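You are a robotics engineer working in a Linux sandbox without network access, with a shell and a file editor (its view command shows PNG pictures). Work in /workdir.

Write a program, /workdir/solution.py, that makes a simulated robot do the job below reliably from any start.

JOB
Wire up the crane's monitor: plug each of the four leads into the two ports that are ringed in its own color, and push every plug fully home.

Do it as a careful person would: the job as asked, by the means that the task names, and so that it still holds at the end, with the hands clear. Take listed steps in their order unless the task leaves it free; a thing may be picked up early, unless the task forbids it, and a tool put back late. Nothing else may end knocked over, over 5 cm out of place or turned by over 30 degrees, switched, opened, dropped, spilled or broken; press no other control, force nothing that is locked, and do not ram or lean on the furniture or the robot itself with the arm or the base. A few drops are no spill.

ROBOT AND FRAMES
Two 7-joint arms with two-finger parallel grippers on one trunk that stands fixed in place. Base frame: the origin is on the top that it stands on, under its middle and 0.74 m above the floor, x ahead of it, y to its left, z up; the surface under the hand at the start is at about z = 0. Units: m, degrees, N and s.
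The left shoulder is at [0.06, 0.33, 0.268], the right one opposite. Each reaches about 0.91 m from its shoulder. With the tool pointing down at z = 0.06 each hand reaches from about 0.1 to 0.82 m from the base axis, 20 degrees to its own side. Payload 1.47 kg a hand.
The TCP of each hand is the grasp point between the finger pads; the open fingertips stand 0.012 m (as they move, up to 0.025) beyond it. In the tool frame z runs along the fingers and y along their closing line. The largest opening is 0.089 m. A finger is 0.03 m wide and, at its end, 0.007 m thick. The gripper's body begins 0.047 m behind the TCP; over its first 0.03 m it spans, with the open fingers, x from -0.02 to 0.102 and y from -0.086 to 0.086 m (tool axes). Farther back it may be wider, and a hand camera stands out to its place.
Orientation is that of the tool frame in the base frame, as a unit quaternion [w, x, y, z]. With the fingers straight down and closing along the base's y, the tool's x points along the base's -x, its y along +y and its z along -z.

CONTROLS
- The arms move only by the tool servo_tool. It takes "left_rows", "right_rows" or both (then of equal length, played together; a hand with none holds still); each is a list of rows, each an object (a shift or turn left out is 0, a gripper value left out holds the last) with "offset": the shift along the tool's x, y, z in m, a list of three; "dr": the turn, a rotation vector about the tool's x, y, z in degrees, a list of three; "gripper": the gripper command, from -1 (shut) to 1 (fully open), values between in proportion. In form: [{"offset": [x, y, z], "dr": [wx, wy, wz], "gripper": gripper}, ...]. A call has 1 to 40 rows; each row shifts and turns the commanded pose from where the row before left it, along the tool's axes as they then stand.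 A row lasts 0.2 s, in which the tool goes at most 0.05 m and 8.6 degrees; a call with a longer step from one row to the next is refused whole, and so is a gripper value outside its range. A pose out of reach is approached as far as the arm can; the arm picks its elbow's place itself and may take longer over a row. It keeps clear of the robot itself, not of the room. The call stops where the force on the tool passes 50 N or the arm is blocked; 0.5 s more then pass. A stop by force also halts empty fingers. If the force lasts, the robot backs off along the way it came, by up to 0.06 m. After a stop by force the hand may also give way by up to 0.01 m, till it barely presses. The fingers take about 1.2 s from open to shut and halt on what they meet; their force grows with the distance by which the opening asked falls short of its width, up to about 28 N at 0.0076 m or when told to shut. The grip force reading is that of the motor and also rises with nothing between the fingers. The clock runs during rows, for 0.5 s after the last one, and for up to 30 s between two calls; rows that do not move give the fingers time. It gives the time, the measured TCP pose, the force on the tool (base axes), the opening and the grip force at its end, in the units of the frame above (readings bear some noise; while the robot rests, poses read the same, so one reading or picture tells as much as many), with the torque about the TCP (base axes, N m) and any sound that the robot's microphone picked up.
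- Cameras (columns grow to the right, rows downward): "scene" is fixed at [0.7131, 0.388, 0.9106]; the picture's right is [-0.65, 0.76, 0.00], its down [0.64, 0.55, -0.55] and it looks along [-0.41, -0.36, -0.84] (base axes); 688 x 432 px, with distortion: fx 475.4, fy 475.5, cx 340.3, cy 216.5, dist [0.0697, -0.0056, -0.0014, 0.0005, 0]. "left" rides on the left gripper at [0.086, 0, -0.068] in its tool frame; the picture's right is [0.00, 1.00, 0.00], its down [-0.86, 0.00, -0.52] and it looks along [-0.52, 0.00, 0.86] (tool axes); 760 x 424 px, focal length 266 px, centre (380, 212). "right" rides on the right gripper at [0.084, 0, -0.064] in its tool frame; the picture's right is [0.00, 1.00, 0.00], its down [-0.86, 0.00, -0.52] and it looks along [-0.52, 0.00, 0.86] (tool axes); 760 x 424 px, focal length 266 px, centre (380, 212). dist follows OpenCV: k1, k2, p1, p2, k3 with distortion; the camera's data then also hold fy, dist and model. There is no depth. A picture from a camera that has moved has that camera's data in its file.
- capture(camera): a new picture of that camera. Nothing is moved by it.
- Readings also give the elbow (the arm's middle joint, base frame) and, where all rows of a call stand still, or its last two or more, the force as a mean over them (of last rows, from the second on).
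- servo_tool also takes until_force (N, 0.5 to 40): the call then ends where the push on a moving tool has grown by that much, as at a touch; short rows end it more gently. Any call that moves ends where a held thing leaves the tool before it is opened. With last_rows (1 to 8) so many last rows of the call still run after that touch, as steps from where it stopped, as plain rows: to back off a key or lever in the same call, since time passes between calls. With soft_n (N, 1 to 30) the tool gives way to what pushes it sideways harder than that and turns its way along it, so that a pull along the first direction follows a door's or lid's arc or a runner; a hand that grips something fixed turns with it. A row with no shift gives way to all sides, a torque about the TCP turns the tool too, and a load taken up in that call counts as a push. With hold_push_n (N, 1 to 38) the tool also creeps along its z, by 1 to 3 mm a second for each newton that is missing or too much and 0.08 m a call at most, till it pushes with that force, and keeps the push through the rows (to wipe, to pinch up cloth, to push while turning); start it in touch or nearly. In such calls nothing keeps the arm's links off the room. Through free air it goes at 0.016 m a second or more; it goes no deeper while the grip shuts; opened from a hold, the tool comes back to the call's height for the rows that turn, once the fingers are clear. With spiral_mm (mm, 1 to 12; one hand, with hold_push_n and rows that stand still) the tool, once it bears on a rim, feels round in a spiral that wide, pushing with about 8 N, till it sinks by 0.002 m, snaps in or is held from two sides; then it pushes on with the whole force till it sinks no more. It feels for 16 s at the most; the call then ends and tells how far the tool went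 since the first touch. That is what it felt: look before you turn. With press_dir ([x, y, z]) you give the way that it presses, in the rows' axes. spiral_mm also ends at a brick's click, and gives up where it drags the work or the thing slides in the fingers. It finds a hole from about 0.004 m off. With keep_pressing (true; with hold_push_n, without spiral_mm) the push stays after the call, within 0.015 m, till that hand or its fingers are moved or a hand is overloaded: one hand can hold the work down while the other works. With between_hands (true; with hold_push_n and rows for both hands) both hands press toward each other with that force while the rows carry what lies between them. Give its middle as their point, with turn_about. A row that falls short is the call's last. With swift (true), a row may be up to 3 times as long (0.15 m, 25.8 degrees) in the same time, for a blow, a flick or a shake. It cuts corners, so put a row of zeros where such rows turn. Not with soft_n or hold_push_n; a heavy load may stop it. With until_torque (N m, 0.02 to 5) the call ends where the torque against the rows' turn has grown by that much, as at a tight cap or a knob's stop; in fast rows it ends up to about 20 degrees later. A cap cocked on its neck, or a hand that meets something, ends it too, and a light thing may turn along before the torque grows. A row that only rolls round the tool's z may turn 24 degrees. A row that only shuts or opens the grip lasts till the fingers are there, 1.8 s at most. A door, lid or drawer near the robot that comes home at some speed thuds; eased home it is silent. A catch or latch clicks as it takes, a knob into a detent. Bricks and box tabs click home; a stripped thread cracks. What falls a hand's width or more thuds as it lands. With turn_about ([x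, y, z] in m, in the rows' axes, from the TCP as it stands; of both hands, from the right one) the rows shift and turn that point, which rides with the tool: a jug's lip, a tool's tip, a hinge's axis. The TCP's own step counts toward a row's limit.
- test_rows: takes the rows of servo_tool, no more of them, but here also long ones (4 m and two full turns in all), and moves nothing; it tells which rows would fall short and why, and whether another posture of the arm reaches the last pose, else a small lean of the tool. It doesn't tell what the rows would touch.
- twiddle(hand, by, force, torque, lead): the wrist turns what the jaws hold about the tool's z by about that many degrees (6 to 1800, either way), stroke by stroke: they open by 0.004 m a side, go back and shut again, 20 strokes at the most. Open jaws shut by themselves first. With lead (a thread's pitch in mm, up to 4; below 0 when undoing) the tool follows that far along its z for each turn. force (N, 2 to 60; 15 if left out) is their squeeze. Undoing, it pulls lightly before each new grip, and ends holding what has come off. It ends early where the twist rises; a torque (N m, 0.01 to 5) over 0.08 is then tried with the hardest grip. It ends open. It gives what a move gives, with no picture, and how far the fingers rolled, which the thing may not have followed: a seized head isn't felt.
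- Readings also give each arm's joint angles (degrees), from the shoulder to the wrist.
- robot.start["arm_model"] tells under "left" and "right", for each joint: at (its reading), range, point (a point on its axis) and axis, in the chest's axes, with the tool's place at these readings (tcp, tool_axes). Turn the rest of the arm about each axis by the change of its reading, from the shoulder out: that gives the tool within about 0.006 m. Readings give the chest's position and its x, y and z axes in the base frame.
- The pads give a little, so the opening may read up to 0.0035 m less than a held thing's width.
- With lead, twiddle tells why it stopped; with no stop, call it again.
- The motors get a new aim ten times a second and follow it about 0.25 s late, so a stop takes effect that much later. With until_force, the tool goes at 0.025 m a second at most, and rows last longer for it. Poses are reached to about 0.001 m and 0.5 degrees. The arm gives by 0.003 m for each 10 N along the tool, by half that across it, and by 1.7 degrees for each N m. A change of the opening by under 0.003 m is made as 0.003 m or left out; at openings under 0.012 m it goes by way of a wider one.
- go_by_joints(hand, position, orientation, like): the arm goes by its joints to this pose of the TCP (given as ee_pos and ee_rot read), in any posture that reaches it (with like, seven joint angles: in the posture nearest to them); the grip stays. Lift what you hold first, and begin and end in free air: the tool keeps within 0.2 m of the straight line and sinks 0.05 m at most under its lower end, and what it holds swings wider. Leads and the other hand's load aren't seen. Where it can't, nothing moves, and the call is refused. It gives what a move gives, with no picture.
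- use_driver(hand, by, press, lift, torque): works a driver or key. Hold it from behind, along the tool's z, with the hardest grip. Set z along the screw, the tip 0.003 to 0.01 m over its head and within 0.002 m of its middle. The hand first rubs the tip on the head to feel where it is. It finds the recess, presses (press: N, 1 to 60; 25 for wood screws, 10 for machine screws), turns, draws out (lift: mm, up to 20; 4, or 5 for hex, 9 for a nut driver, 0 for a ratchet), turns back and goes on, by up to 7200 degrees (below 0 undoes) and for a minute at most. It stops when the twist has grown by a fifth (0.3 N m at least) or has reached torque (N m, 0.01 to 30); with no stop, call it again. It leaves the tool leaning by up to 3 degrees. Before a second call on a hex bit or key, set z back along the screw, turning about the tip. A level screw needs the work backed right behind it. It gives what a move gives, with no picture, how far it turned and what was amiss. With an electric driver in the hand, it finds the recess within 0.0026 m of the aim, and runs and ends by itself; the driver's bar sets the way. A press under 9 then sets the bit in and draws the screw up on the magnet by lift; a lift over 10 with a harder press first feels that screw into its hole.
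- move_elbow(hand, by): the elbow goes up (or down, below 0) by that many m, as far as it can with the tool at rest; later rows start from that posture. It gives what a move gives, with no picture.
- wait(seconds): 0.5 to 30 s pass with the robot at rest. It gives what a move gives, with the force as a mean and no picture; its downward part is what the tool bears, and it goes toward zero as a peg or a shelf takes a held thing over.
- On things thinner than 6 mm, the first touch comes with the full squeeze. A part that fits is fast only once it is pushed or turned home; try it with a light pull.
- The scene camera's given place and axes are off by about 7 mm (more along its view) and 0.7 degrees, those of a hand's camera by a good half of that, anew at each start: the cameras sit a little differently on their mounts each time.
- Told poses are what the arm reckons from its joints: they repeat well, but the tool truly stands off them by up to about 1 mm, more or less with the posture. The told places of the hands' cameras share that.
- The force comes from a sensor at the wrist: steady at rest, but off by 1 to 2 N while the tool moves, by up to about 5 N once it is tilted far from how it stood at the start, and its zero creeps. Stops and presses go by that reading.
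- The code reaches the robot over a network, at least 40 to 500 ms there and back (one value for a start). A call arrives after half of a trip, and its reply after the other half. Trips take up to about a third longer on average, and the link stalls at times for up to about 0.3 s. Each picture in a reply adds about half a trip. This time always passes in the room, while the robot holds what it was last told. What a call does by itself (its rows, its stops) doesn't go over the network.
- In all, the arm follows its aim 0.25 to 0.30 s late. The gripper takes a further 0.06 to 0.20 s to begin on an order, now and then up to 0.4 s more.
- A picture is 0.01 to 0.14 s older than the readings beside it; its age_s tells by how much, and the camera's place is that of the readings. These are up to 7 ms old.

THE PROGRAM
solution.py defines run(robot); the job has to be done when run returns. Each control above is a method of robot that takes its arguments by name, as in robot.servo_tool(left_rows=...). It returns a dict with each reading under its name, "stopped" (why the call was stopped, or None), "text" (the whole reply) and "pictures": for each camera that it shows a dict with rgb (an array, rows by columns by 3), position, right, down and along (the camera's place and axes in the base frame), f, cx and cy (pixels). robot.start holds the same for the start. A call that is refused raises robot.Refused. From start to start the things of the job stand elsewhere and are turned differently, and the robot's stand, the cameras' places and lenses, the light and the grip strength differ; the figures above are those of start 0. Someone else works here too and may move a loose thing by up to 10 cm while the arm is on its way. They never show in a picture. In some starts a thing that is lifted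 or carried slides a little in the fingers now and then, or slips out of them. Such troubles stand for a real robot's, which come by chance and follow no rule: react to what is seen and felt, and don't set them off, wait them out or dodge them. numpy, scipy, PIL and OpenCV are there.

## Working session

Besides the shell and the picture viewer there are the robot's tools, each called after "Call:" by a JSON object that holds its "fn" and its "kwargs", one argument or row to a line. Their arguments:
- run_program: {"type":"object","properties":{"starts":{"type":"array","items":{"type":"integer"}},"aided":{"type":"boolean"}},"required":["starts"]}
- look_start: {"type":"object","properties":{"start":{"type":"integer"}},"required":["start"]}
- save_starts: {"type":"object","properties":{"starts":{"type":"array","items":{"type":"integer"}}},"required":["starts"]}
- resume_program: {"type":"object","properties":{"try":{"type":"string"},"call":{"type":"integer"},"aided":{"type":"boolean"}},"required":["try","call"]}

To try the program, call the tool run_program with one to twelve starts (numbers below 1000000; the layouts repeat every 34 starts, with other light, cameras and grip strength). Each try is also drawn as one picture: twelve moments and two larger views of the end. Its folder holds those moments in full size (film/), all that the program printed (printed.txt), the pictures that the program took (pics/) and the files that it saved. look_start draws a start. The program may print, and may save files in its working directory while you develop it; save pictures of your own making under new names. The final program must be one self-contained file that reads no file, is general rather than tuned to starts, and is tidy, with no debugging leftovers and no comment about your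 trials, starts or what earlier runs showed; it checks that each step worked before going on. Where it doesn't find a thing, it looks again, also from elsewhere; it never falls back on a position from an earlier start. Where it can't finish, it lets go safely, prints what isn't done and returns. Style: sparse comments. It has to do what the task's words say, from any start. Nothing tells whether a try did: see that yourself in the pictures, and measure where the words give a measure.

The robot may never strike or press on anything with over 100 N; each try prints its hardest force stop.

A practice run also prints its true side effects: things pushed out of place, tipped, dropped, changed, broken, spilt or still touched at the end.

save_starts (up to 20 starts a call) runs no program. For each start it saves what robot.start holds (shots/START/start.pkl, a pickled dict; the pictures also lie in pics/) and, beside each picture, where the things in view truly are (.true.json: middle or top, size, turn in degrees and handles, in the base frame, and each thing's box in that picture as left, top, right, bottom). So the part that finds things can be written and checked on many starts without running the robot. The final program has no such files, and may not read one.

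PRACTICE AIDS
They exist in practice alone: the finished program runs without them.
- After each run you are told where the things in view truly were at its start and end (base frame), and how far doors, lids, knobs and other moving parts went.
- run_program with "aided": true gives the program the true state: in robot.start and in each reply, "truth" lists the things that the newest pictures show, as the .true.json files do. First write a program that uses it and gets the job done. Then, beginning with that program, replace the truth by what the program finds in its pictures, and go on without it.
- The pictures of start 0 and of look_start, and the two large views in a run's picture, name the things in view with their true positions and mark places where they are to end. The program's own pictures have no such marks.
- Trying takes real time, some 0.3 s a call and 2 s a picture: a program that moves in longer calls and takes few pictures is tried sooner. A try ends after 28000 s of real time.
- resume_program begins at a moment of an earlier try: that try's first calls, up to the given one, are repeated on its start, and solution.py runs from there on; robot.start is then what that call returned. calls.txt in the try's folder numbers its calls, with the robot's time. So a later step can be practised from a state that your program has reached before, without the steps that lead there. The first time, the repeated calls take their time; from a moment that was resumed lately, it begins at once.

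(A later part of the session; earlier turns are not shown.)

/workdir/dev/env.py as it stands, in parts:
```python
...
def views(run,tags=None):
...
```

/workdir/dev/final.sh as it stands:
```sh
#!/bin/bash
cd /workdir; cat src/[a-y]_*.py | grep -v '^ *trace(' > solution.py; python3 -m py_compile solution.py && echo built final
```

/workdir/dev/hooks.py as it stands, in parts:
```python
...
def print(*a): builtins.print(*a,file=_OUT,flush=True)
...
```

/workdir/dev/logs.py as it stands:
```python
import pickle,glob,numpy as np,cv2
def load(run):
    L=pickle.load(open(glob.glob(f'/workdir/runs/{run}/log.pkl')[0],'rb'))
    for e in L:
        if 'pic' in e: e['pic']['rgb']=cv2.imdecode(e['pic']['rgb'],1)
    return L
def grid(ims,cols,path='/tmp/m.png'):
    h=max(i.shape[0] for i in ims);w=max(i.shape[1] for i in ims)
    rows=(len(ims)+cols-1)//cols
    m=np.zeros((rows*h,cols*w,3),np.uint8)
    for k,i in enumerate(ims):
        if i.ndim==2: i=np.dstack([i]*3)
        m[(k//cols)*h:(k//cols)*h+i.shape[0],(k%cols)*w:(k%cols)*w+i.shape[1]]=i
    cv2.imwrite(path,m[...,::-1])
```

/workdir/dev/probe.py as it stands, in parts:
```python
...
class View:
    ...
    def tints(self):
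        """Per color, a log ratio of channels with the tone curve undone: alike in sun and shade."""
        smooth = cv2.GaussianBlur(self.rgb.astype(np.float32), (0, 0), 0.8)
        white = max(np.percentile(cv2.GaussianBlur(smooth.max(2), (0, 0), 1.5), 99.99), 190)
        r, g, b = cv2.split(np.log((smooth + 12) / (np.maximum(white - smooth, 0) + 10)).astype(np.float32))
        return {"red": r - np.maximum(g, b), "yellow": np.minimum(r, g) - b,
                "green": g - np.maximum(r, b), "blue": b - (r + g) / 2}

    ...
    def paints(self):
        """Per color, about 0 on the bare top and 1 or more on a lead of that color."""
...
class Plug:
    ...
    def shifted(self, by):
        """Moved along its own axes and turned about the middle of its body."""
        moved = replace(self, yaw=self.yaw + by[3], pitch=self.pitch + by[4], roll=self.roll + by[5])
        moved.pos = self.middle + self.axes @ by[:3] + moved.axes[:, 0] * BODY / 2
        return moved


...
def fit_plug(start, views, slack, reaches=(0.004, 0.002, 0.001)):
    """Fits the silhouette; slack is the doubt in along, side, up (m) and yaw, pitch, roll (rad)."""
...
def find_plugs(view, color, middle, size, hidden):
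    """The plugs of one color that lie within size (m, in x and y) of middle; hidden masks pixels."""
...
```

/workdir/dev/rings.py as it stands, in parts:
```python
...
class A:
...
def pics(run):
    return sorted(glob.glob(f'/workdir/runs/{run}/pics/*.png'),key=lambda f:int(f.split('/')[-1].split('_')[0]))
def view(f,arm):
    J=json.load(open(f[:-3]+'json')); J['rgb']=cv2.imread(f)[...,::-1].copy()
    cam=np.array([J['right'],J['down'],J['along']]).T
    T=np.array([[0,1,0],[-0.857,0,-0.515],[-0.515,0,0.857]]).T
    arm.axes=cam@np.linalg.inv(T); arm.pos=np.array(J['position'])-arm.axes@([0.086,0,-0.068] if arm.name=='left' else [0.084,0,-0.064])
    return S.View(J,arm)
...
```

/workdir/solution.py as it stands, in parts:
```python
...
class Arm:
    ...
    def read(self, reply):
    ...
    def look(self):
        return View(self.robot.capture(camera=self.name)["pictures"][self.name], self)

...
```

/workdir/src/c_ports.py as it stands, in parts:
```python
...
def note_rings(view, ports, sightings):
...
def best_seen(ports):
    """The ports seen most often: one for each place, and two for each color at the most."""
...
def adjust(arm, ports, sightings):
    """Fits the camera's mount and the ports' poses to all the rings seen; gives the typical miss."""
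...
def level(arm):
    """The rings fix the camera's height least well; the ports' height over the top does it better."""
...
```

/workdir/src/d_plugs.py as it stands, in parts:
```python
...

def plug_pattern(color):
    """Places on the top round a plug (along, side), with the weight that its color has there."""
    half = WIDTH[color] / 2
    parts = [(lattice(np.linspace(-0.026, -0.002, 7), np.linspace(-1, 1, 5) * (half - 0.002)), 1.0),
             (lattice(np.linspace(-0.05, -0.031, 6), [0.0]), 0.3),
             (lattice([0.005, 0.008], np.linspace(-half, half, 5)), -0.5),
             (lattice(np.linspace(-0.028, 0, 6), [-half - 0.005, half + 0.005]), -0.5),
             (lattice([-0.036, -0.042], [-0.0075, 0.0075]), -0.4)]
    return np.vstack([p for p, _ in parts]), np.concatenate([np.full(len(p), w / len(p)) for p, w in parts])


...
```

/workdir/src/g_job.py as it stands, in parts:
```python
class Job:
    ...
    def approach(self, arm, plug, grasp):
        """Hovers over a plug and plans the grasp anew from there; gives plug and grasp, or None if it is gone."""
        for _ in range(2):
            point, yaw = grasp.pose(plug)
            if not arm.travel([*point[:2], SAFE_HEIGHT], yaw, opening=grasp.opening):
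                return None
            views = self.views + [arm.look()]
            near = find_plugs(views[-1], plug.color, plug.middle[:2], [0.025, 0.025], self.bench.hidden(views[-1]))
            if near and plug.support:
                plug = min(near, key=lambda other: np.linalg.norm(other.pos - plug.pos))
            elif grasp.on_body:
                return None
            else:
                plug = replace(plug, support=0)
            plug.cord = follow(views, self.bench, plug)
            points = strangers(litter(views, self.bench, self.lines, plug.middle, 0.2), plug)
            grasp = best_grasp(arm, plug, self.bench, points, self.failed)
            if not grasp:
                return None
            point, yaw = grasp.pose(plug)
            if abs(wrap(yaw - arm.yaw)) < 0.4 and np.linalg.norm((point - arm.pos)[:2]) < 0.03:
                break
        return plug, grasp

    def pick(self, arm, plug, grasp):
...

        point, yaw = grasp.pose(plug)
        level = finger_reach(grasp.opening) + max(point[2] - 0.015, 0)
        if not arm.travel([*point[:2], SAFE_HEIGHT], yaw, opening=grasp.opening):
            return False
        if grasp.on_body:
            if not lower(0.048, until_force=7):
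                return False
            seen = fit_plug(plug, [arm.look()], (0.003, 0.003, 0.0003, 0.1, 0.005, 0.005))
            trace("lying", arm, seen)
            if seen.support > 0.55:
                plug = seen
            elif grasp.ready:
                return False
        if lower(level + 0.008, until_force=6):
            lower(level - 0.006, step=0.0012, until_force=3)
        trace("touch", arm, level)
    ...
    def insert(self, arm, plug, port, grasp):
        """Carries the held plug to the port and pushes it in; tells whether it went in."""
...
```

```bash
cd /workdir && cat dev/rings.py dev/seq.py dev/last.py dev/sheet.py; ls runs | tail -15; ls runs/039_start774664/pics | grep png | sed -n 1,200p | tr '\n' ' '
```

```text
import sys,glob,json; sys.path.insert(0,'/workdir'); sys.path.insert(0,'/workdir/dev')
import numpy as np,cv2
import solution as S
class A:
    def __init__(s,name): s.name=name; s.mount=np.zeros(6); s.pos=np.zeros(3); s.axes=np.eye(3); s.width=0.088; s.ports=[]; s.side=1 if name=='left' else -1
def pics(run):
    return sorted(glob.glob(f'/workdir/runs/{run}/pics/*.png'),key=lambda f:int(f.split('/')[-1].split('_')[0]))
def view(f,arm):
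    J=json.load(open(f[:-3]+'json')); J['rgb']=cv2.imread(f)[...,::-1].copy()
    cam=np.array([J['right'],J['down'],J['along']]).T
    T=np.array([[0,1,0],[-0.857,0,-0.515],[-0.515,0,0.857]]).T
    arm.axes=cam@np.linalg.inv(T); arm.pos=np.array(J['position'])-arm.axes@([0.086,0,-0.068] if arm.name=='left' else [0.084,0,-0.064])
    return S.View(J,arm)
if __name__=='__main__':
    run=sys.argv[1]; arms={n:A(n) for n in('left','right')}; notes={n:([],[]) for n in arms}
    for f in pics(run):
        n=int(f.split('/')[-1].split('_')[0]); h=f.split('_')[-1][:-4]
        if h=='scene' or n==0 or n>int(sys.argv[2]): continue
        v=view(f,arms[h]); v.name=f.split('/')[-1]; S.note_rings(v,*notes[h])
    for h,(ports,sight) in notes.items():
        for p in ports: print(h,p.color,p.pos.round(3),[(s[0].name[:3],*s[2].mean(0).round().astype(int).tolist()) for s in sight if s[1] is p])
import glob,json,sys,numpy as np
for d in sorted(glob.glob(f'/workdir/runs/{sys.argv[1]}_*')):
    seq=[]
    for f in sorted(glob.glob(d+'/pics/*.json'),key=lambda f:int(f.split('/')[-1].split('_')[0])):
        if 'true' in f or 'scene' in f: continue
        J=json.load(open(f)); J=J.get('camera',J) if not isinstance(J.get('camera'),str) else J
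        p=J['position']; n=int(f.split('/')[-1].split('_')[0]); off=0.068 if 'left' in f else 0.064
        z=p[2]-off
        if z<0.035: seq.append('H')
        elif z<0.055: seq.append(' p')
        elif z<0.08 and seq: seq.append(('S' if p[0]<0.325 else 'o')+'%d'%round(p[1]*100))
        elif 0.12<z<0.13: seq.append(' a')
    s=''.join(seq); print(d.split('/')[-1][4:], 'held',s.count('H'),'|',s.replace(' a p',' p'))
import sys,glob; sys.path.insert(0,'/workdir/dev')
from logs import *
ims=[]
for run in sys.argv[1:]:
    F=sorted(glob.glob(f'/workdir/runs/{run}/pics/*.png'),key=lambda f:int(f.split('/')[-1].split('_')[0]))[-8:]
    for f in F:
        im=cv2.imread(f)[...,::-1][220:380,300:460]; im=cv2.resize(im,(220,220),interpolation=cv2.INTER_CUBIC)
        cv2.putText(im,run.split('_')[1]+' '+f.split('/')[-1][:-4],(2,12),0,0.45,(255,0,255)); ims.append(im)
grid(ims,8)
import sys,glob,json; sys.path.insert(0,'/workdir/dev')
from logs import *
run,a,b=sys.argv[1],int(sys.argv[2]),int(sys.argv[3]); ims=[]
for f in sorted(glob.glob(f'/workdir/runs/{run}/pics/*.png'),key=lambda f:int(f.split('/')[-1].split('_')[0])):
    n=int(f.split('/')[-1].split('_')[0]); J=json.load(open(f[:-3]+'json')); p=J.get('position') or J.get('camera',{}).get('position')
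    if a<=n<=b and p[2]<0.2:
        im=cv2.resize(cv2.imread(f)[...,::-1][:,130:630],(300,254),interpolation=cv2.INTER_AREA)
        cv2.putText(im,f.split('/')[-1][:-4]+f' {p[0]:.2f} {p[1]:.2f} {p[2]:.3f}',(2,12),0,0.45,(255,0,255)); ims.append(im)
print(len(ims)); grid(ims[:36],6)
036_start950431
037_start950431
038_start950431
039_start140968
039_start198102
039_start243068
039_start320698
039_start368465
039_start510253
039_start72028
039_start764303
039_start774664
039_start847765
039_start862220
039_start941393
000_left.png 000_right.png 000_scene.png 004_left.png 006_left.png 009_left.png 011_left.png 013_left.png 016_left.png 018_left.png 020_left.png 023_left.png 025_left.png 027_left.png 032_right.png 035_right.png 037_right.png 039_right.png 042_right.png 044_right.png 046_right.png 049_right.png 051_right.png 053_right.png 056_right.png 058_right.png 061_right.png 065_left.png 067_left.png 069_left.png 072_left.png 074_left.png 078_right.png 081_right.png 083_right.png 086_right.png 090_right.png 097_right.png 103_right.png 120_right.png 123_right.png 126_right.png 129_left.png 132_left.png 134_left.png 136_left.png 138_left.png 142_right.png 144_right.png 146_right.png 150_left.png 152_left.png 154_left.png 158_right.png 160_right.png 164_left.png 167_left.png 174_left.png 180_left.png 195_left.png 198_left.png 200_left.png 204_right.png 206_right.png 208_right.png 210_right.png 212_right.png 216_left.png 218_left.png 220_left.png 225_right.png 230_right.png 238_right.png 244_right.png 260_right.png 263_right.png 265_right.png 268_left.png 270_left.png 274_right.png 277_right.png 283_right.png 289_right.png 304_right.png 307_right.png 309_right.png 312_left.png 314_left.png 316_left.png 319_left.png 321_left.png 324_right.png 326_right.png 328_right.png 330_right.png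 334_right.png 340_right.png 345_right.png 360_right.png 363_right.png 365_right.png 369_left.png 371_left.png 373_left.png 375_left.png 377_left.png 380_right.png 382_right.png 384_right.png 386_right.png 388_right.png 392_left.png 394_left.png 396_left.png 398_left.png 400_left.png 402_left.png 405_right.png 407_right.png 411_left.png 413_left.png 415_left.png 418_right.png 420_right.png 422_right.png 424_right.png 426_right.png 430_left.png 432_left.png 435_left.png 437_left.png 439_left.png 441_left.png 444_right.png 446_right.png 450_left.png 452_left.png 454_left.png 458_right.png 461_right.png 464_right.png 467_right.png 469_right.png 473_left.png 475_left.png 477_left.png 480_left.png 483_left.png 487_left.png 492_right.png 495_right.png 500_left.png 503_left.png 506_left.png 512_right.png 515_right.png 518_right.png 521_right.png 524_right.png 529_left.png 532_left.png 535_left.png 538_left.png 542_left.png 545_left.png 550_right.png 553_right.png 558_left.png 561_left.png 564_left.png 571_right.png 574_right.png 577_right.png 580_right.png 583_right.png 587_left.png 589_left.png 591_left.png 593_left.png 595_left.png 597_left.png 602_right.png 604_right.png 607_left.png 609_left.png 612_left.png 615_right.png 617_right.png 619_right.png 621_right.png 623_right.png 627_left.png 630_left.png 633_left.png 635_left.png 638_left.png 641_left.png 644_right.png 646_right.png 650_left.png 
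```

View /workdir/runs/039_start774664/pics/373_left.png

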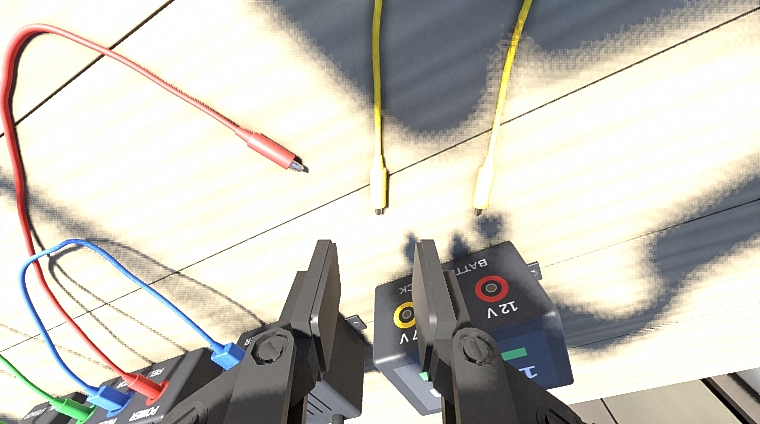

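```bash
cd /workdir && python3 dev/seq.py 039 && cat dev/logs.py dev/t_plugs.py dev/t_hand.py dev/collect.py | head -150
```

```text
start140968 held 8 |  pHS17o17 pHS11o11 pHS-2o-2 pHS-8o-8 pHS-14o-14 pHS-28o-28 pHS28o28 p pHS35o35o-28o-14o-8o-2o11o17o28
start198102 held 8 |  pHS3o4 pHS22o22 pHS16o15 pHS-2o-3 pHS-9o-9 pHS-22o-23 pHS33o33 pHS40o40o40o-23o-9o-3o4o16o22o33
start243068 held 8 |  pHS-1o-1 pHS10o10 pHS17o17 pHS-7o-8 pHS-13o-13 a pHS-28o-28 pHS28o28 pHS35o35o-28o-13o-7o-1o10o16o28
start320698 held 9 |  pHS17o17 pHS10o11 pHS-8o-8 pHS-14o-14 pHS-2o-2 pHS-28o-28 pHS-28o-28 a pHS28o28 a pHS35o35o-28o-14o-8o-2o11o17o28
start368465 held 9 |  pHS28o28 pHS35o35 pHS17o17 pHS11o10 pHS-2o-2 pHS-8o-8 pHS-14 pHS-14o-14 pHS-28o-28o-14o-8o-2o11o16o28o35
start510253 held 9 |  pHS11o10 pHS-28o-28 pHS-8 pHS-2o-2 pHS-8o-8 pHS35o35 pHS28o28 pHS17o17 pHS-14o-14o-28o-8o-2o11o17o28o35
start72028 held 8 |  p pHS17o17 pHS11o11 pHS-1o-2 pHS-8o-8 pHS-14o-14 pHS-28o-28 pHS28o28 pHS35o35o-28o-14o-8o-2o11o17o28
start764303 held 8 |  pHS28o28 pHS17o17 pHS35o35 pHS11o11 pHS-8o-8 pHS-14o-14 pHS-28o-28 p pHS-2o-2o-28o-14o-8o11o17o28o35
start774664 held 8 |  pHS-28o-28 a pHS11o10 pHS-1o-1 pHS-7o-7 pHS-14o-13 a a a a a a a a a pHS17o16 pHS28o28 a pHS35o35o-14o-7o-1o10o16o28o-28
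start847765 held 8 |  pHS-2o-2 pHS11o11 a pHS28o28 p a p p pHS35o35 pHS16o16 pHS-8o-8 pHS-14o-14 pHS-28o-28o-14o-8o-2o10o17o28o35
start862220 held 8 |  pHS16o17 pHS28o28 pHS35o35 pHS10o10 pHS-2o-2 pHS-8o-8 pHS-14o-14 pHS-28o-28o-14o-8o-2o11o17o28o35
start941393 held 8 |  pHS9o9 p pHS45o45 pHS20o20 pHS26o26o27 pHS3o3o3 a pHS-4o-4 a p pHS-17o-17 pHS38o38o-17o-4o3o9o21o27o45
import pickle,glob,numpy as np,cv2
def load(run):
    L=pickle.load(open(glob.glob(f'/workdir/runs/{run}/log.pkl')[0],'rb'))
    for e in L:
        if 'pic' in e: e['pic']['rgb']=cv2.imdecode(e['pic']['rgb'],1)
    return L
def grid(ims,cols,path='/tmp/m.png'):
    h=max(i.shape[0] for i in ims);w=max(i.shape[1] for i in ims)
    rows=(len(ims)+cols-1)//cols
    m=np.zeros((rows*h,cols*w,3),np.uint8)
    for k,i in enumerate(ims):
        if i.ndim==2: i=np.dstack([i]*3)
        m[(k//cols)*h:(k//cols)*h+i.shape[0],(k%cols)*w:(k%cols)*w+i.shape[1]]=i
    cv2.imwrite(path,m[...,::-1])
import sys,time; sys.path.insert(0,'/workdir/dev')
from env import *
E=[];bad=[];t0=time.time();n=0
for run in RUNS:
    V=views(run,('table','hover','low'))
    ports=[p for h in('left','right') for p in [v for v in V if v.e['hand']==h][0].arm.ports]
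    ports+=[Port('red',np.array([0.45,min(p.pos[1] for p in ports)+0.625,0.045]))]
    for v in V:
        hid=device_mask(v,ports); n+=1
        for c in COLORS:
            mid=[0.34,v.pos[1]] if v.e['tag']=='table' else v.hand[0][:2]
            size=[0.16,0.22] if v.e['tag']=='table' else [0.04,0.04]
            P=find_plugs(v,c,mid,size,hid)
            T=[t for t in v.e['truth'] if t['name']==c+' plug']
            used=set()
            for t in T:
                yaw=np.radians(t['yaw']+90); front=np.array(t['centre'])+heading(yaw)*(0.04-PIN[c])/2
                m=[p for p in P if np.linalg.norm(p.pos-front)<0.008 and abs(wrap(p.yaw-yaw))<0.3]
                T0=Plug(c,front,yaw)
                vis=v.sees(v.project(T0.world(SHAPES[c]))).all() and v.sees(v.project(T0.at(-0.05))) and np.all(abs(T0.at(-0.014)[:2]-mid)<np.array(size)-0.005)
                if m:
                    used.add(id(m[0])); p=m[0]
                    if vis: E.append((c,v.e['tag'],*((p.pos-front)@frame(yaw)*1000)[:2],np.degrees(wrap(p.yaw-yaw)),p.support,p.score,p.roll))
                elif vis: bad.append(('miss',run,v,T0))
            for p in P:
                if id(p) not in used: bad.append(('false',run,v,p))
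print('time/view',(time.time()-t0)/n)
for c in COLORS:
    for tag in('table','hover','low'):
        a=np.array([e[2:] for e in E if e[0]==c and e[1]==tag])
        print(c,tag,len(a),'mean',a[:,:3].mean(0).round(1),'sd',a[:,:3].std(0).round(1),'max',abs(a[:,:3]).max(0).round(1),'sup',a[:,3].min().round(2),np.median(a[:,3]).round(2),'score',a[:,4].min().round(2),'rolled',(abs(a[:,5])>1).sum())
ims=[]
for kind,run,v,p in bad[:32]:
    im=v.rgb.copy(); c=v.project(p.at(-0.014))
    a=cv2.resize(cv2.getRectSubPix(im,(90,90),(float(c[0]),float(c[1]))),None,fx=2,fy=2,interpolation=cv2.INTER_CUBIC)
    for s in outline(v,p)[1]: cv2.circle(a,tuple(((s-c+45)*2).astype(int)),0,(255,0,255),-1)
    cv2.putText(a,f"{kind} {run[9:]} {v.e['tag']} {p.color[0]} {p.support:.2f} {getattr(p,'score',0):.2f}",(2,12),0,0.36,(0,0,255)); ims.append(a)
print(len(bad))
if ims: grid(ims,8)
import sys; sys.path.insert(0,'/workdir/dev')
from env import *
ims=[]
for run in sys.argv[1:]:
    V=views(run,('gripped','standoff'))
    for g,s in zip(V[::2],V[1::2]):
        out=[]
        for v in (g,s):
            pos,axes,w=v.hand; H=axes*[-1,1,-1]; yaw=np.arctan2(H[1,0],H[0,0])
            T=true_plug(v,pos+H@[0.019,0,-0.019])
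            v.fingers=np.zeros_like(v.fingers)
            p0=Plug(T.color,pos+H@[0.019,0,0.006-g.hand[0][2]],yaw,np.arcsin(H[2,0]))
            p=fit_plug(p0,[v],(0.004,0.003,0.0001,0.005,0.002,0.002))
            q=fit_plug(p,[v],(0.004,0.003,0.004,0.005,0.1,0.002),(0.001,0.001))
            out.append(((p.pos-pos)@H,p.support,(q.pos-p.pos)@H,np.degrees(q.pitch),(T.pos-pos)@H))
        ims.append(crop(v,p,110,2))
        port=min(s.arm.ports,key=lambda P:np.linalg.norm(P.pos-p.pos))
        pe=port.pos-[0.45,round(port.pos[1]/0.005)*0.005,0.045]
        print(run[4:],g.e['hand'][0],T.color[0],'grip',mm(out[0][0][:2]),'d',mm((out[1][0]-out[0][0])[:2]),'sup %.2f %.2f'%(out[0][1],out[1][1]),'| err',mm((out[1][0]-out[1][4])[:2]),'port',mm(pe),'| free',mm(out[0][2][[0,2]]),'%.1f'%out[0][3],mm(out[1][2][[0,2]]),'%.1f'%out[1][3])
grid(ims[:21],7)

def run(robot):
    import pickle
    arms=[Arm(robot,'left'),Arm(robot,'right')]
    log=[]
    def look(arm,tag):
        r=robot.capture(camera=arm.name); pic=r['pictures'][arm.name]
        log.append(dict(tag=tag,hand=arm.name,pic={**pic,'rgb':cv2.imencode('.png',pic['rgb'])[1]},pos=arm.pos,axes=arm.axes,width=arm.width,truth=r.get('truth')))
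        return View(pic,arm)
    rad=np.radians
    for arm in arms: arm.move([0.3,arm.side*0.4,0.3],hand_axes(0))
    plugs=[t for t in robot.start['truth'] if 'plug' in t['name']]
    for arm in arms:
        s=arm.side; ports=[]; sight=[]
        for y in (0.3,0.05):
            arm.move([0.34,s*y,0.19],hand_axes(0,rad(20))); note_rings(look(arm,'over'),ports,sight)
        mine=[p for p in ports if p.pos[1]*s>-0.12]
        ys=[p.pos[1]*s for p in mine]; xf=np.median([p.pos[0] for p in mine])
        stations=np.linspace(min(ys)+0.03,max(ys)-0.03,9)
        poses=[(0,25,0,0.17),(30,15,0,0.17),(-15,0,0,0.19),(10,25,15,0.2),(-20,20,0,0.16),(25,0,0,0.19),(0,28,-12,0.16),(30,20,0,0.18),(0,0,0,0.18)]
        for y,(yaw,pitch,roll,dist) in zip(stations,poses):
            axes=hand_axes(rad(yaw*s),rad(pitch),rad(roll*s))
            sight_line=axes@np.array([-np.sin(rad(38)),0,np.cos(rad(38))])
            pos=np.array([xf,y*s,PORT_HEIGHT])-sight_line*(dist+0.02)-axes@np.array([0.086,0,-0.068])
            pos[0]=min(pos[0],xf-0.05); pos[2]=max(pos[2],0.11)
            ok=arm.move(pos,axes); note_rings(look(arm,'cal'),ports,sight)
        ports=[p for p in ports if sum(q is p for _,q,_ in sight)>=3]; sight=[t for t in sight if t[1] in ports]
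        m=adjust(arm,ports,sight)
        print(arm.name,'miss',round(m,3),(arm.mount[:3]*1000).round(1),np.degrees(arm.mount[3:]).round(2),len(ports))
        log.append(dict(tag='mount',hand=arm.name,mount=arm.mount,ports=[(p.color,p.pos,p.yaw) for p in ports]))
        for y in (0.4,0.2,0.0):
            arm.move([0.36,s*y,0.17],hand_axes(0,rad(-15))); look(arm,'table')
        for t in sorted(plugs,key=lambda t:t['centre'][1]*s):
            if (t['centre'][1]>0.0)!=(s>0): continue
            yaw=rad(t['yaw']+90); c=np.array(t['centre'])-0.004*heading(yaw)
            if c[0]>0.41: continue
            arm.move(c+[0,0,0.11],hand_axes(yaw),opening=WIDTH[t['name'].split()[0]]+0.022); look(arm,'hover')
            if c[0]+0.05*abs(np.sin(yaw))<0.42:
                arm.move(c+[0,0,0.04]); look(arm,'low')
                arm.move(c+[0,0,0.11])
        arm.move([0.3,arm.side*0.4,0.3],hand_axes(0),opening=0.089)
    pickle.dump(log,open('log.pkl','wb'))
```

```bash
cd /workdir && cat > dev/yel.py <<'E'
import sys; sys.path.insert(0,'/workdir/dev')
from rings import *
from logs import grid
run='039_start774664'
ims=[]
for n in (369,371,373,392,394,396,413,430,452,475):
    f=f'/workdir/runs/{run}/pics/{n}_left.png'; v=view(f,A('left'))
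    print(n,v.pos.round(3),np.degrees(np.arctan2(-v.hand[1][1,0],-v.hand[1][0,0])).round(), [ (p.pos.round(3),round(p.support,2)) for p in S.find_plugs(v,'yellow',[0.35,v.pos[1]],[0.12,0.2],np.zeros(v.rgb.shape[:2]))])
    ims.append(cv2.resize(v.rgb,None,fx=.5,fy=.5,interpolation=cv2.INTER_AREA)); ims.append(cv2.resize((np.clip(v.paints['yellow'],0,2)*127).astype(np.uint8),None,fx=.5,fy=.5,interpolation=cv2.INTER_AREA))
grid(ims,4)
v=view(f'/workdir/runs/{run}/pics/373_left.png',A('left'))
np.set_printoptions(linewidth=200)
print(v.rgb[188,366:392].T); print(v.tints['yellow'][188,366:392].round(1)); print(v.paints['yellow'][188,366:392].round(1))
print(v.rgb[188,472:498].T); print(v.tints['yellow'][188,472:498].round(1)); print(v.paints['yellow'][188,472:498].round(1))
E
python3 dev/yel.py
```

```text
369 [0.284 0.17  0.268] 0.0 [(array([0.36 , 0.298, 0.006]), np.float64(1.0))]
371 [0.284 0.406 0.268] 0.0 []
373 [0.266 0.344 0.193] -26.0 []
392 [0.324 0.139 0.288] -0.0 []
394 [0.324 0.323 0.288] -0.0 []
396 [0.324 0.505 0.288] -0.0 []
413 [0.284 0.406 0.268] 0.0 []
430 [0.324 0.138 0.288] 0.0 []
452 [0.283 0.404 0.268] 0.0 [(array([0.401, 0.373, 0.006]), np.float64(0.73))]
475 [0.324 0.321 0.288] 0.0 []
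[[255 255 244 238 255 255 253 254 253 251 255 254 255 254 255 253 255 255 255 221 139  66 103 227 255 255]
 [255 255 233 227 254 255 254 254 254 252 255 254 254 254 254 253 255 255 249 200 118  48  85 213 255 255]
 [220 217 193 190 226 243 250 254 253 252 254 253 254 253 246 223 190 150 125 100  61  18  60 182 224 230]]
[1.4 1.4 1.1 1.  1.1 0.9 0.4 0.1 0.  0.  0.  0.  0.1 0.3 0.8 1.6 2.3 2.6 2.2 1.4 1.  0.7 0.4 0.5 1.  1.3]
[0.2 0.5 0.5 0.1 0.  0.  0.  0.  0.  0.  0.  0.  0.  0.  0.  0.4 4.1 5.9 4.6 2.6 1.4 0.7 0.1 0.4 0.  0. ]
[[255 250 254 255 255 255 252 253 255 255 255 255 255 255 255 255 255 255 251 245 255 255 254 253 253 255]
 [245 234 240 248 255 255 254 254 255 255 254 255 254 253 255 255 255 255 253 245 255 255 255 254 252 255]
 [202 187 182 186 213 241 250 253 255 255 254 255 254 253 255 255 251 233 204 184 212 228 234 235 236 239]]
[ 1.3  1.2  1.4  1.6  1.6  1.1  0.4  0.1 -0.   0.  -0.   0.  -0.  -0.   0.   0.2  0.7  1.3  1.7  1.7  1.7  1.5  1.2  1.   1.   0.9]
[1.1 1.5 2.1 2.3 1.  0.  0.  0.  0.  0.  0.  0.  0.  0.  0.  0.  0.  0.  1.5 2.3 1.4 0.1 0.  0.  0.  0. ]
```

View /tmp/m.png

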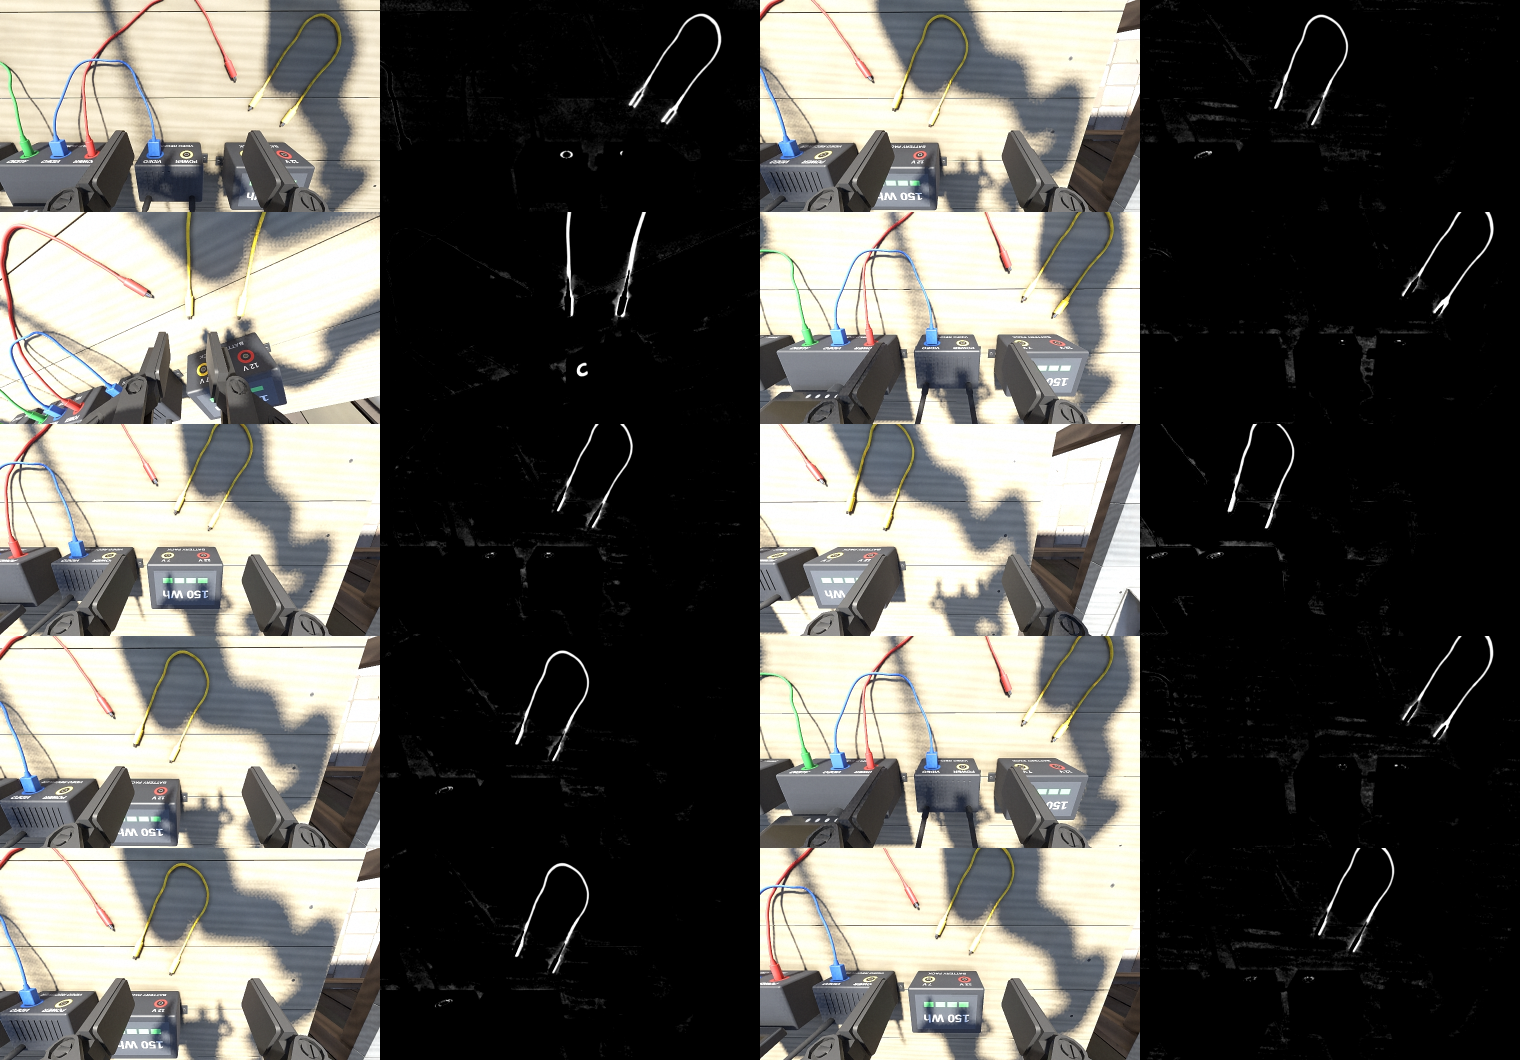

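```bash
cd /workdir && python3 dev/sheet.py 039_start774664 366 720; sed -n 366,378p runs/039_start774664/calls.txt | cut -c1-200
```

```text
14
366 581.8 s servo_tool
367 581.9 s capture
368 584.5 s servo_tool
369 584.5 s capture
370 587.3 s servo_tool
371 590.5 s servo_tool
372 590.6 s capture
373 593.1 s servo_tool
374 593.2 s capture
375 595.1 s servo_tool
376 595.1 s capture
377 597.4 s servo_tool
378 597.5 s capture
```

View /tmp/m.png

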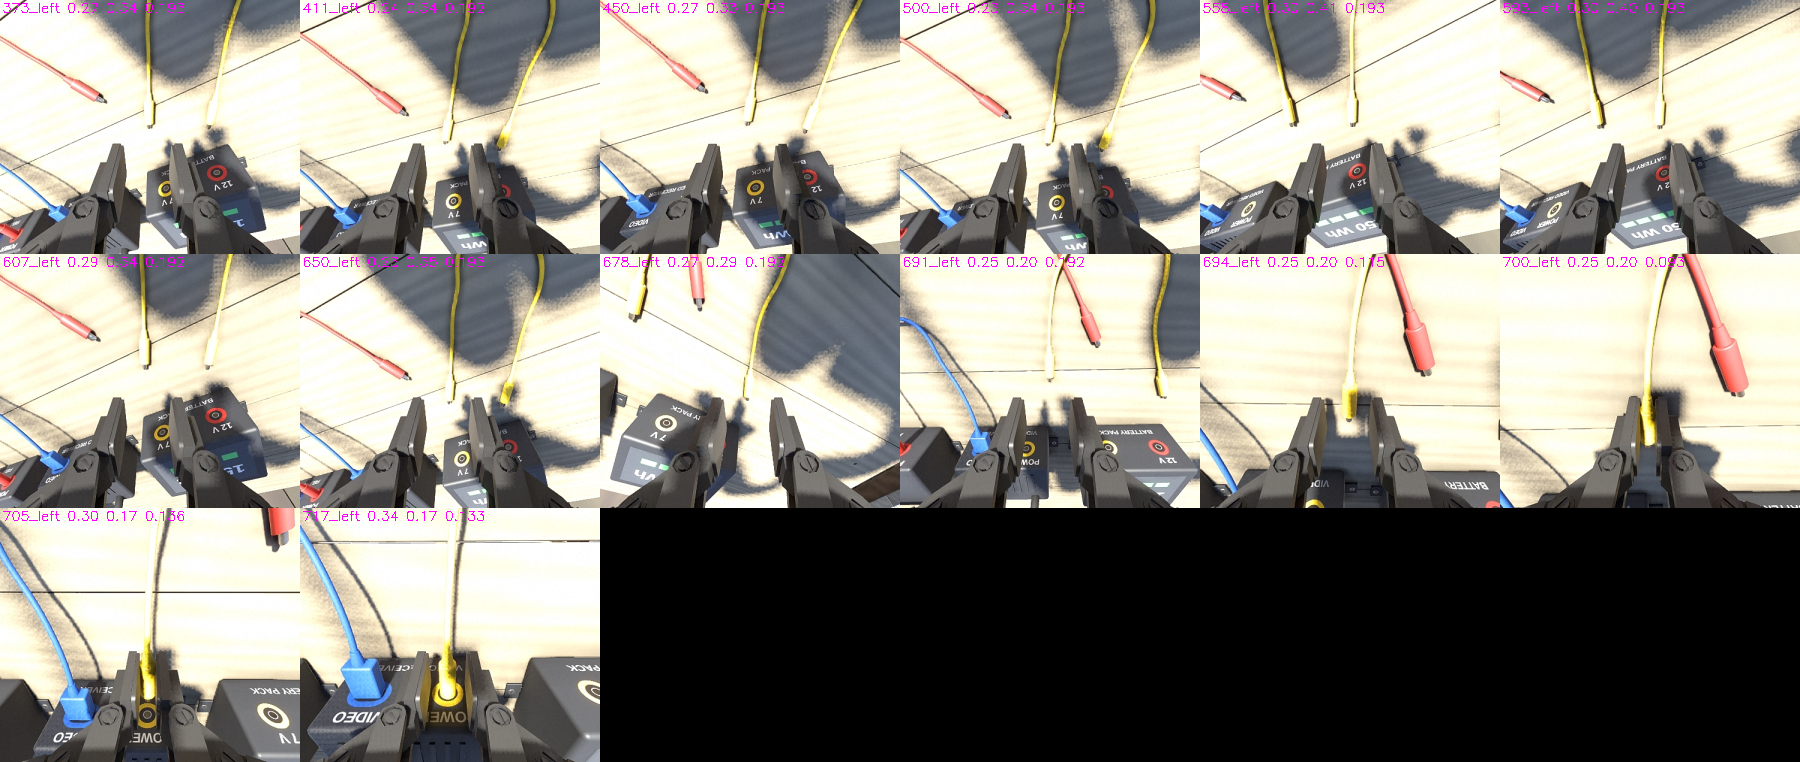

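```bash
cd /workdir && cat > dev/yel.py <<'E'
import sys; sys.path.insert(0,'/workdir/dev')
from rings import *
run='039_start774664'
arm=A('left'); notes=([],[])
for f in pics(run):
    n=int(f.split('/')[-1].split('_')[0])
    if 'left' in f and 0<n<30: S.note_rings(view(f,arm),*notes)
arm.ports=S.best_seen([p for p in notes[0] if p.seen>=3]); S.adjust(arm,arm.ports,[s for s in notes[1] if s[1] in arm.ports]); S.level(arm)
P=[]
for n in (369,371,392,394,396,413,430,452,475,477,480):
    v=view(f'/workdir/runs/{run}/pics/{n}_left.png',arm)
    q=S.find_plugs(v,'yellow',[0.35,v.pos[1]],[0.12,0.22],np.zeros(v.rgb.shape[:2])); P+=q
    print(n,[(p.pos.round(3),round(p.support,2)) for p in q])
for n in (373,411,450,500,558,593,607,650):
    v=view(f'/workdir/runs/{run}/pics/{n}_left.png',arm)
    out=[]
    for p in P[:3]:
        for sh in ([0,0,0],[0.03,0,0],[-0.05,0,0],[0,0.02,0]):
            q=S.fit_plug(p.shifted(np.r_[sh,0,0,0]),[v],(0.003,0.003,0.0003,0.1,0.005,0.005)); out.append(round(float(q.support),2))
        out.append('|')
    print(n,*out)
E
python3 dev/yel.py
```

```text
369 [(array([0.401, 0.368, 0.006]), np.float64(1.0)), (array([0.365, 0.296, 0.006]), np.float64(1.0))]
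371 []
392 []
394 []
396 [(array([0.406, 0.373, 0.006]), np.float64(0.59))]
413 []
430 []
452 []
475 []
477 []
480 [(array([0.344, 0.301, 0.006]), np.float64(0.76))]
373 0.86 0.27 0.53 0.0 | 0.51 0.11 0.26 0.03 | 0.45 0.17 0.34 0.0 |
411 0.98 0.16 0.58 0.06 | 0.48 0.12 0.45 0.2 | 0.44 0.05 0.52 0.02 |
450 0.84 0.2 0.52 0.03 | 0.58 0.2 0.52 0.33 | 0.3 0.09 0.49 0.0 |
500 1.0 0.21 0.53 0.03 | 0.56 0.2 0.44 0.08 | 0.36 0.0 0.45 0.0 |
558 0.47 0.17 0.38 0.0 | 0.5 0.13 0.5 0.17 | 0.58 0.12 0.44 0.0 |
593 0.44 0.16 0.31 0.0 | 0.48 0.12 0.47 0.19 | 0.61 0.11 0.33 0.0 |
607 0.88 0.32 0.42 0.03 | 0.55 0.14 0.5 0.28 | 0.32 0.1 0.36 0.03 |
650 1.0 0.17 0.55 0.0 | 0.45 0.11 0.53 0.11 | 1.0 0.05 0.5 0.02 |
```

```bash
cd /workdir && python3 - <<'E'
p='src/g_job.py'; s=open(p).read()
old="""            elif grasp.on_body:
                return None
            else:
"""
new="""            elif grasp.on_body:
                # A sunlit plug can be washed out from up here; the look from lower down decides.
                return (plug, grasp) if grasp.ready and refit(plug, views[-1]).support > 0.4 else None
            else:
"""
assert s.count(old)==1; s=s.replace(old,new)
old="fit_plug(plug, [arm.look()], (0.003, 0.003, 0.0003, 0.1, 0.005, 0.005))"
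assert s.count(old)==1; s=s.replace(old,"refit(plug, arm.look())")
open(p,'w').write(s)
p='src/d_plugs.py'; s=open(p).read()
old="def plug_pattern(color):"
new='''def refit(plug, view):
    """Fits a lying plug anew, close to where it was seen before."""
    return fit_plug(plug, [view], (0.003, 0.003, 0.0003, 0.1, 0.005, 0.005))


def plug_pattern(color):'''
assert s.count(old)==1; open(p,'w').write(s.replace(old,new))
E
dev/final.sh && diff solution.py dev/final_v2.py | tail -40; awk 'length>120' solution.py | wc -l; grep -n 'trace\|truth\|open(' solution.py; python3 -m pyflakes solution.py 2>&1 | head; cp solution.py dev/final_v3.py
python3 - <<'E'
import random,glob
used={int(d.split('start')[-1]) for d in glob.glob('/workdir/runs/*start*')}
import collections
print(sorted(collections.Counter(u%34 for u in used).items()))
L=list(range(34)); random.shuffle(L)
S=[]
for l in L:
    while (n:=random.randrange(1000,29000)*34+l) in used: pass
    S.append(n)
print(S[:10]); print(S[10:22]); print(S[22:])
E
```

```text
built final
<     """The ports seen most often: one for each place, and two for each color at the most."""
<     kept = []
<     for port in sorted(ports, key=lambda port: -port.seen):
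<         if (sum(other.color == port.color for other in kept) < 2
<                 and all(np.linalg.norm(other.pos - port.pos) > 0.03 for other in kept)):
<             kept.append(port)
<     return kept
---
>         near = [p for p in ports if p.color == color and np.linalg.norm(p.pos - pos) < 0.05]
>         if not near:
>             ports.append(Port(color, pos))
>         sightings.append((view, near[0] if near else ports[-1], band))
426c403,404
<     arm.ports = best_seen([port for port in ports if port.seen >= 3 and abs(port.pos[0] - front) < 0.06])
---
>     arm.ports = [port for port in ports
>                  if sum(seen is port for _, seen, _ in sightings) >= 3 and abs(port.pos[0] - front) < 0.06]
545,549d522
< def refit(plug, view):
<     """Fits a lying plug anew, close to where it was seen before."""
<     return fit_plug(plug, [view], (0.003, 0.003, 0.0003, 0.1, 0.005, 0.005))
< 
< 
902a876
>         left, right = self.arms
908,909c882,883
<             ports = best_seen([port for arm in self.arms for port in arm.ports])
<             if len(ports) == 2 * len(COLORS) and all(any(arm.serves(port) for arm in self.arms) for port in ports):
---
>             ports = left.ports + [port for port in right.ports if not left.own(port)]
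>             if len(ports) >= 2 * len(COLORS) and all(any(arm.serves(port) for arm in self.arms) for port in ports):
1002,1003c976
<                 # A sunlit plug can be washed out from up here; the look from lower down decides.
<                 return (plug, grasp) if grasp.ready and refit(plug, views[-1]).support > 0.4 else None
---
>                 return None
1029c1002
<             seen = refit(plug, arm.look())
---
>             seen = fit_plug(plug, [arm.look()], (0.003, 0.003, 0.0003, 0.1, 0.005, 0.005))
0
947:        traced = plugs + [replace(plug, cord=follow(self.views, bench, plug)) for plug in bench.seated()]
948:        cords = {plug.color: plug.cord for plug in sorted(traced, key=lambda plug: len(plug.cord))}
python3.13: No module named pyflakes
[(0, 4), (1, 4), (2, 4), (3, 4), (4, 4), (5, 5), (6, 4), (7, 4), (8, 4), (9, 4), (10, 3), (11, 3), (12, 4), (13, 4), (14, 3), (15, 4), (16, 3), (17, 3), (18, 3), (19, 5), (20, 4), (21, 4), (22, 2), (23, 3), (24, 4), (25, 2), (26, 2), (27, 3), (28, 2), (29, 3), (30, 4), (31, 2), (32, 3), (33, 3)]
[721573, 389981, 339372, 772033, 666566, 393615, 228195, 307383, 192314, 681558]
[352767, 478995, 633159, 66035, 821455, 123996, 494301, 928736, 131162, 762258, 950782, 604336]
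[728925, 368874, 854983, 46516, 406962, 593475, 123617, 896661, 894440, 298024, 402968, 400372]
```

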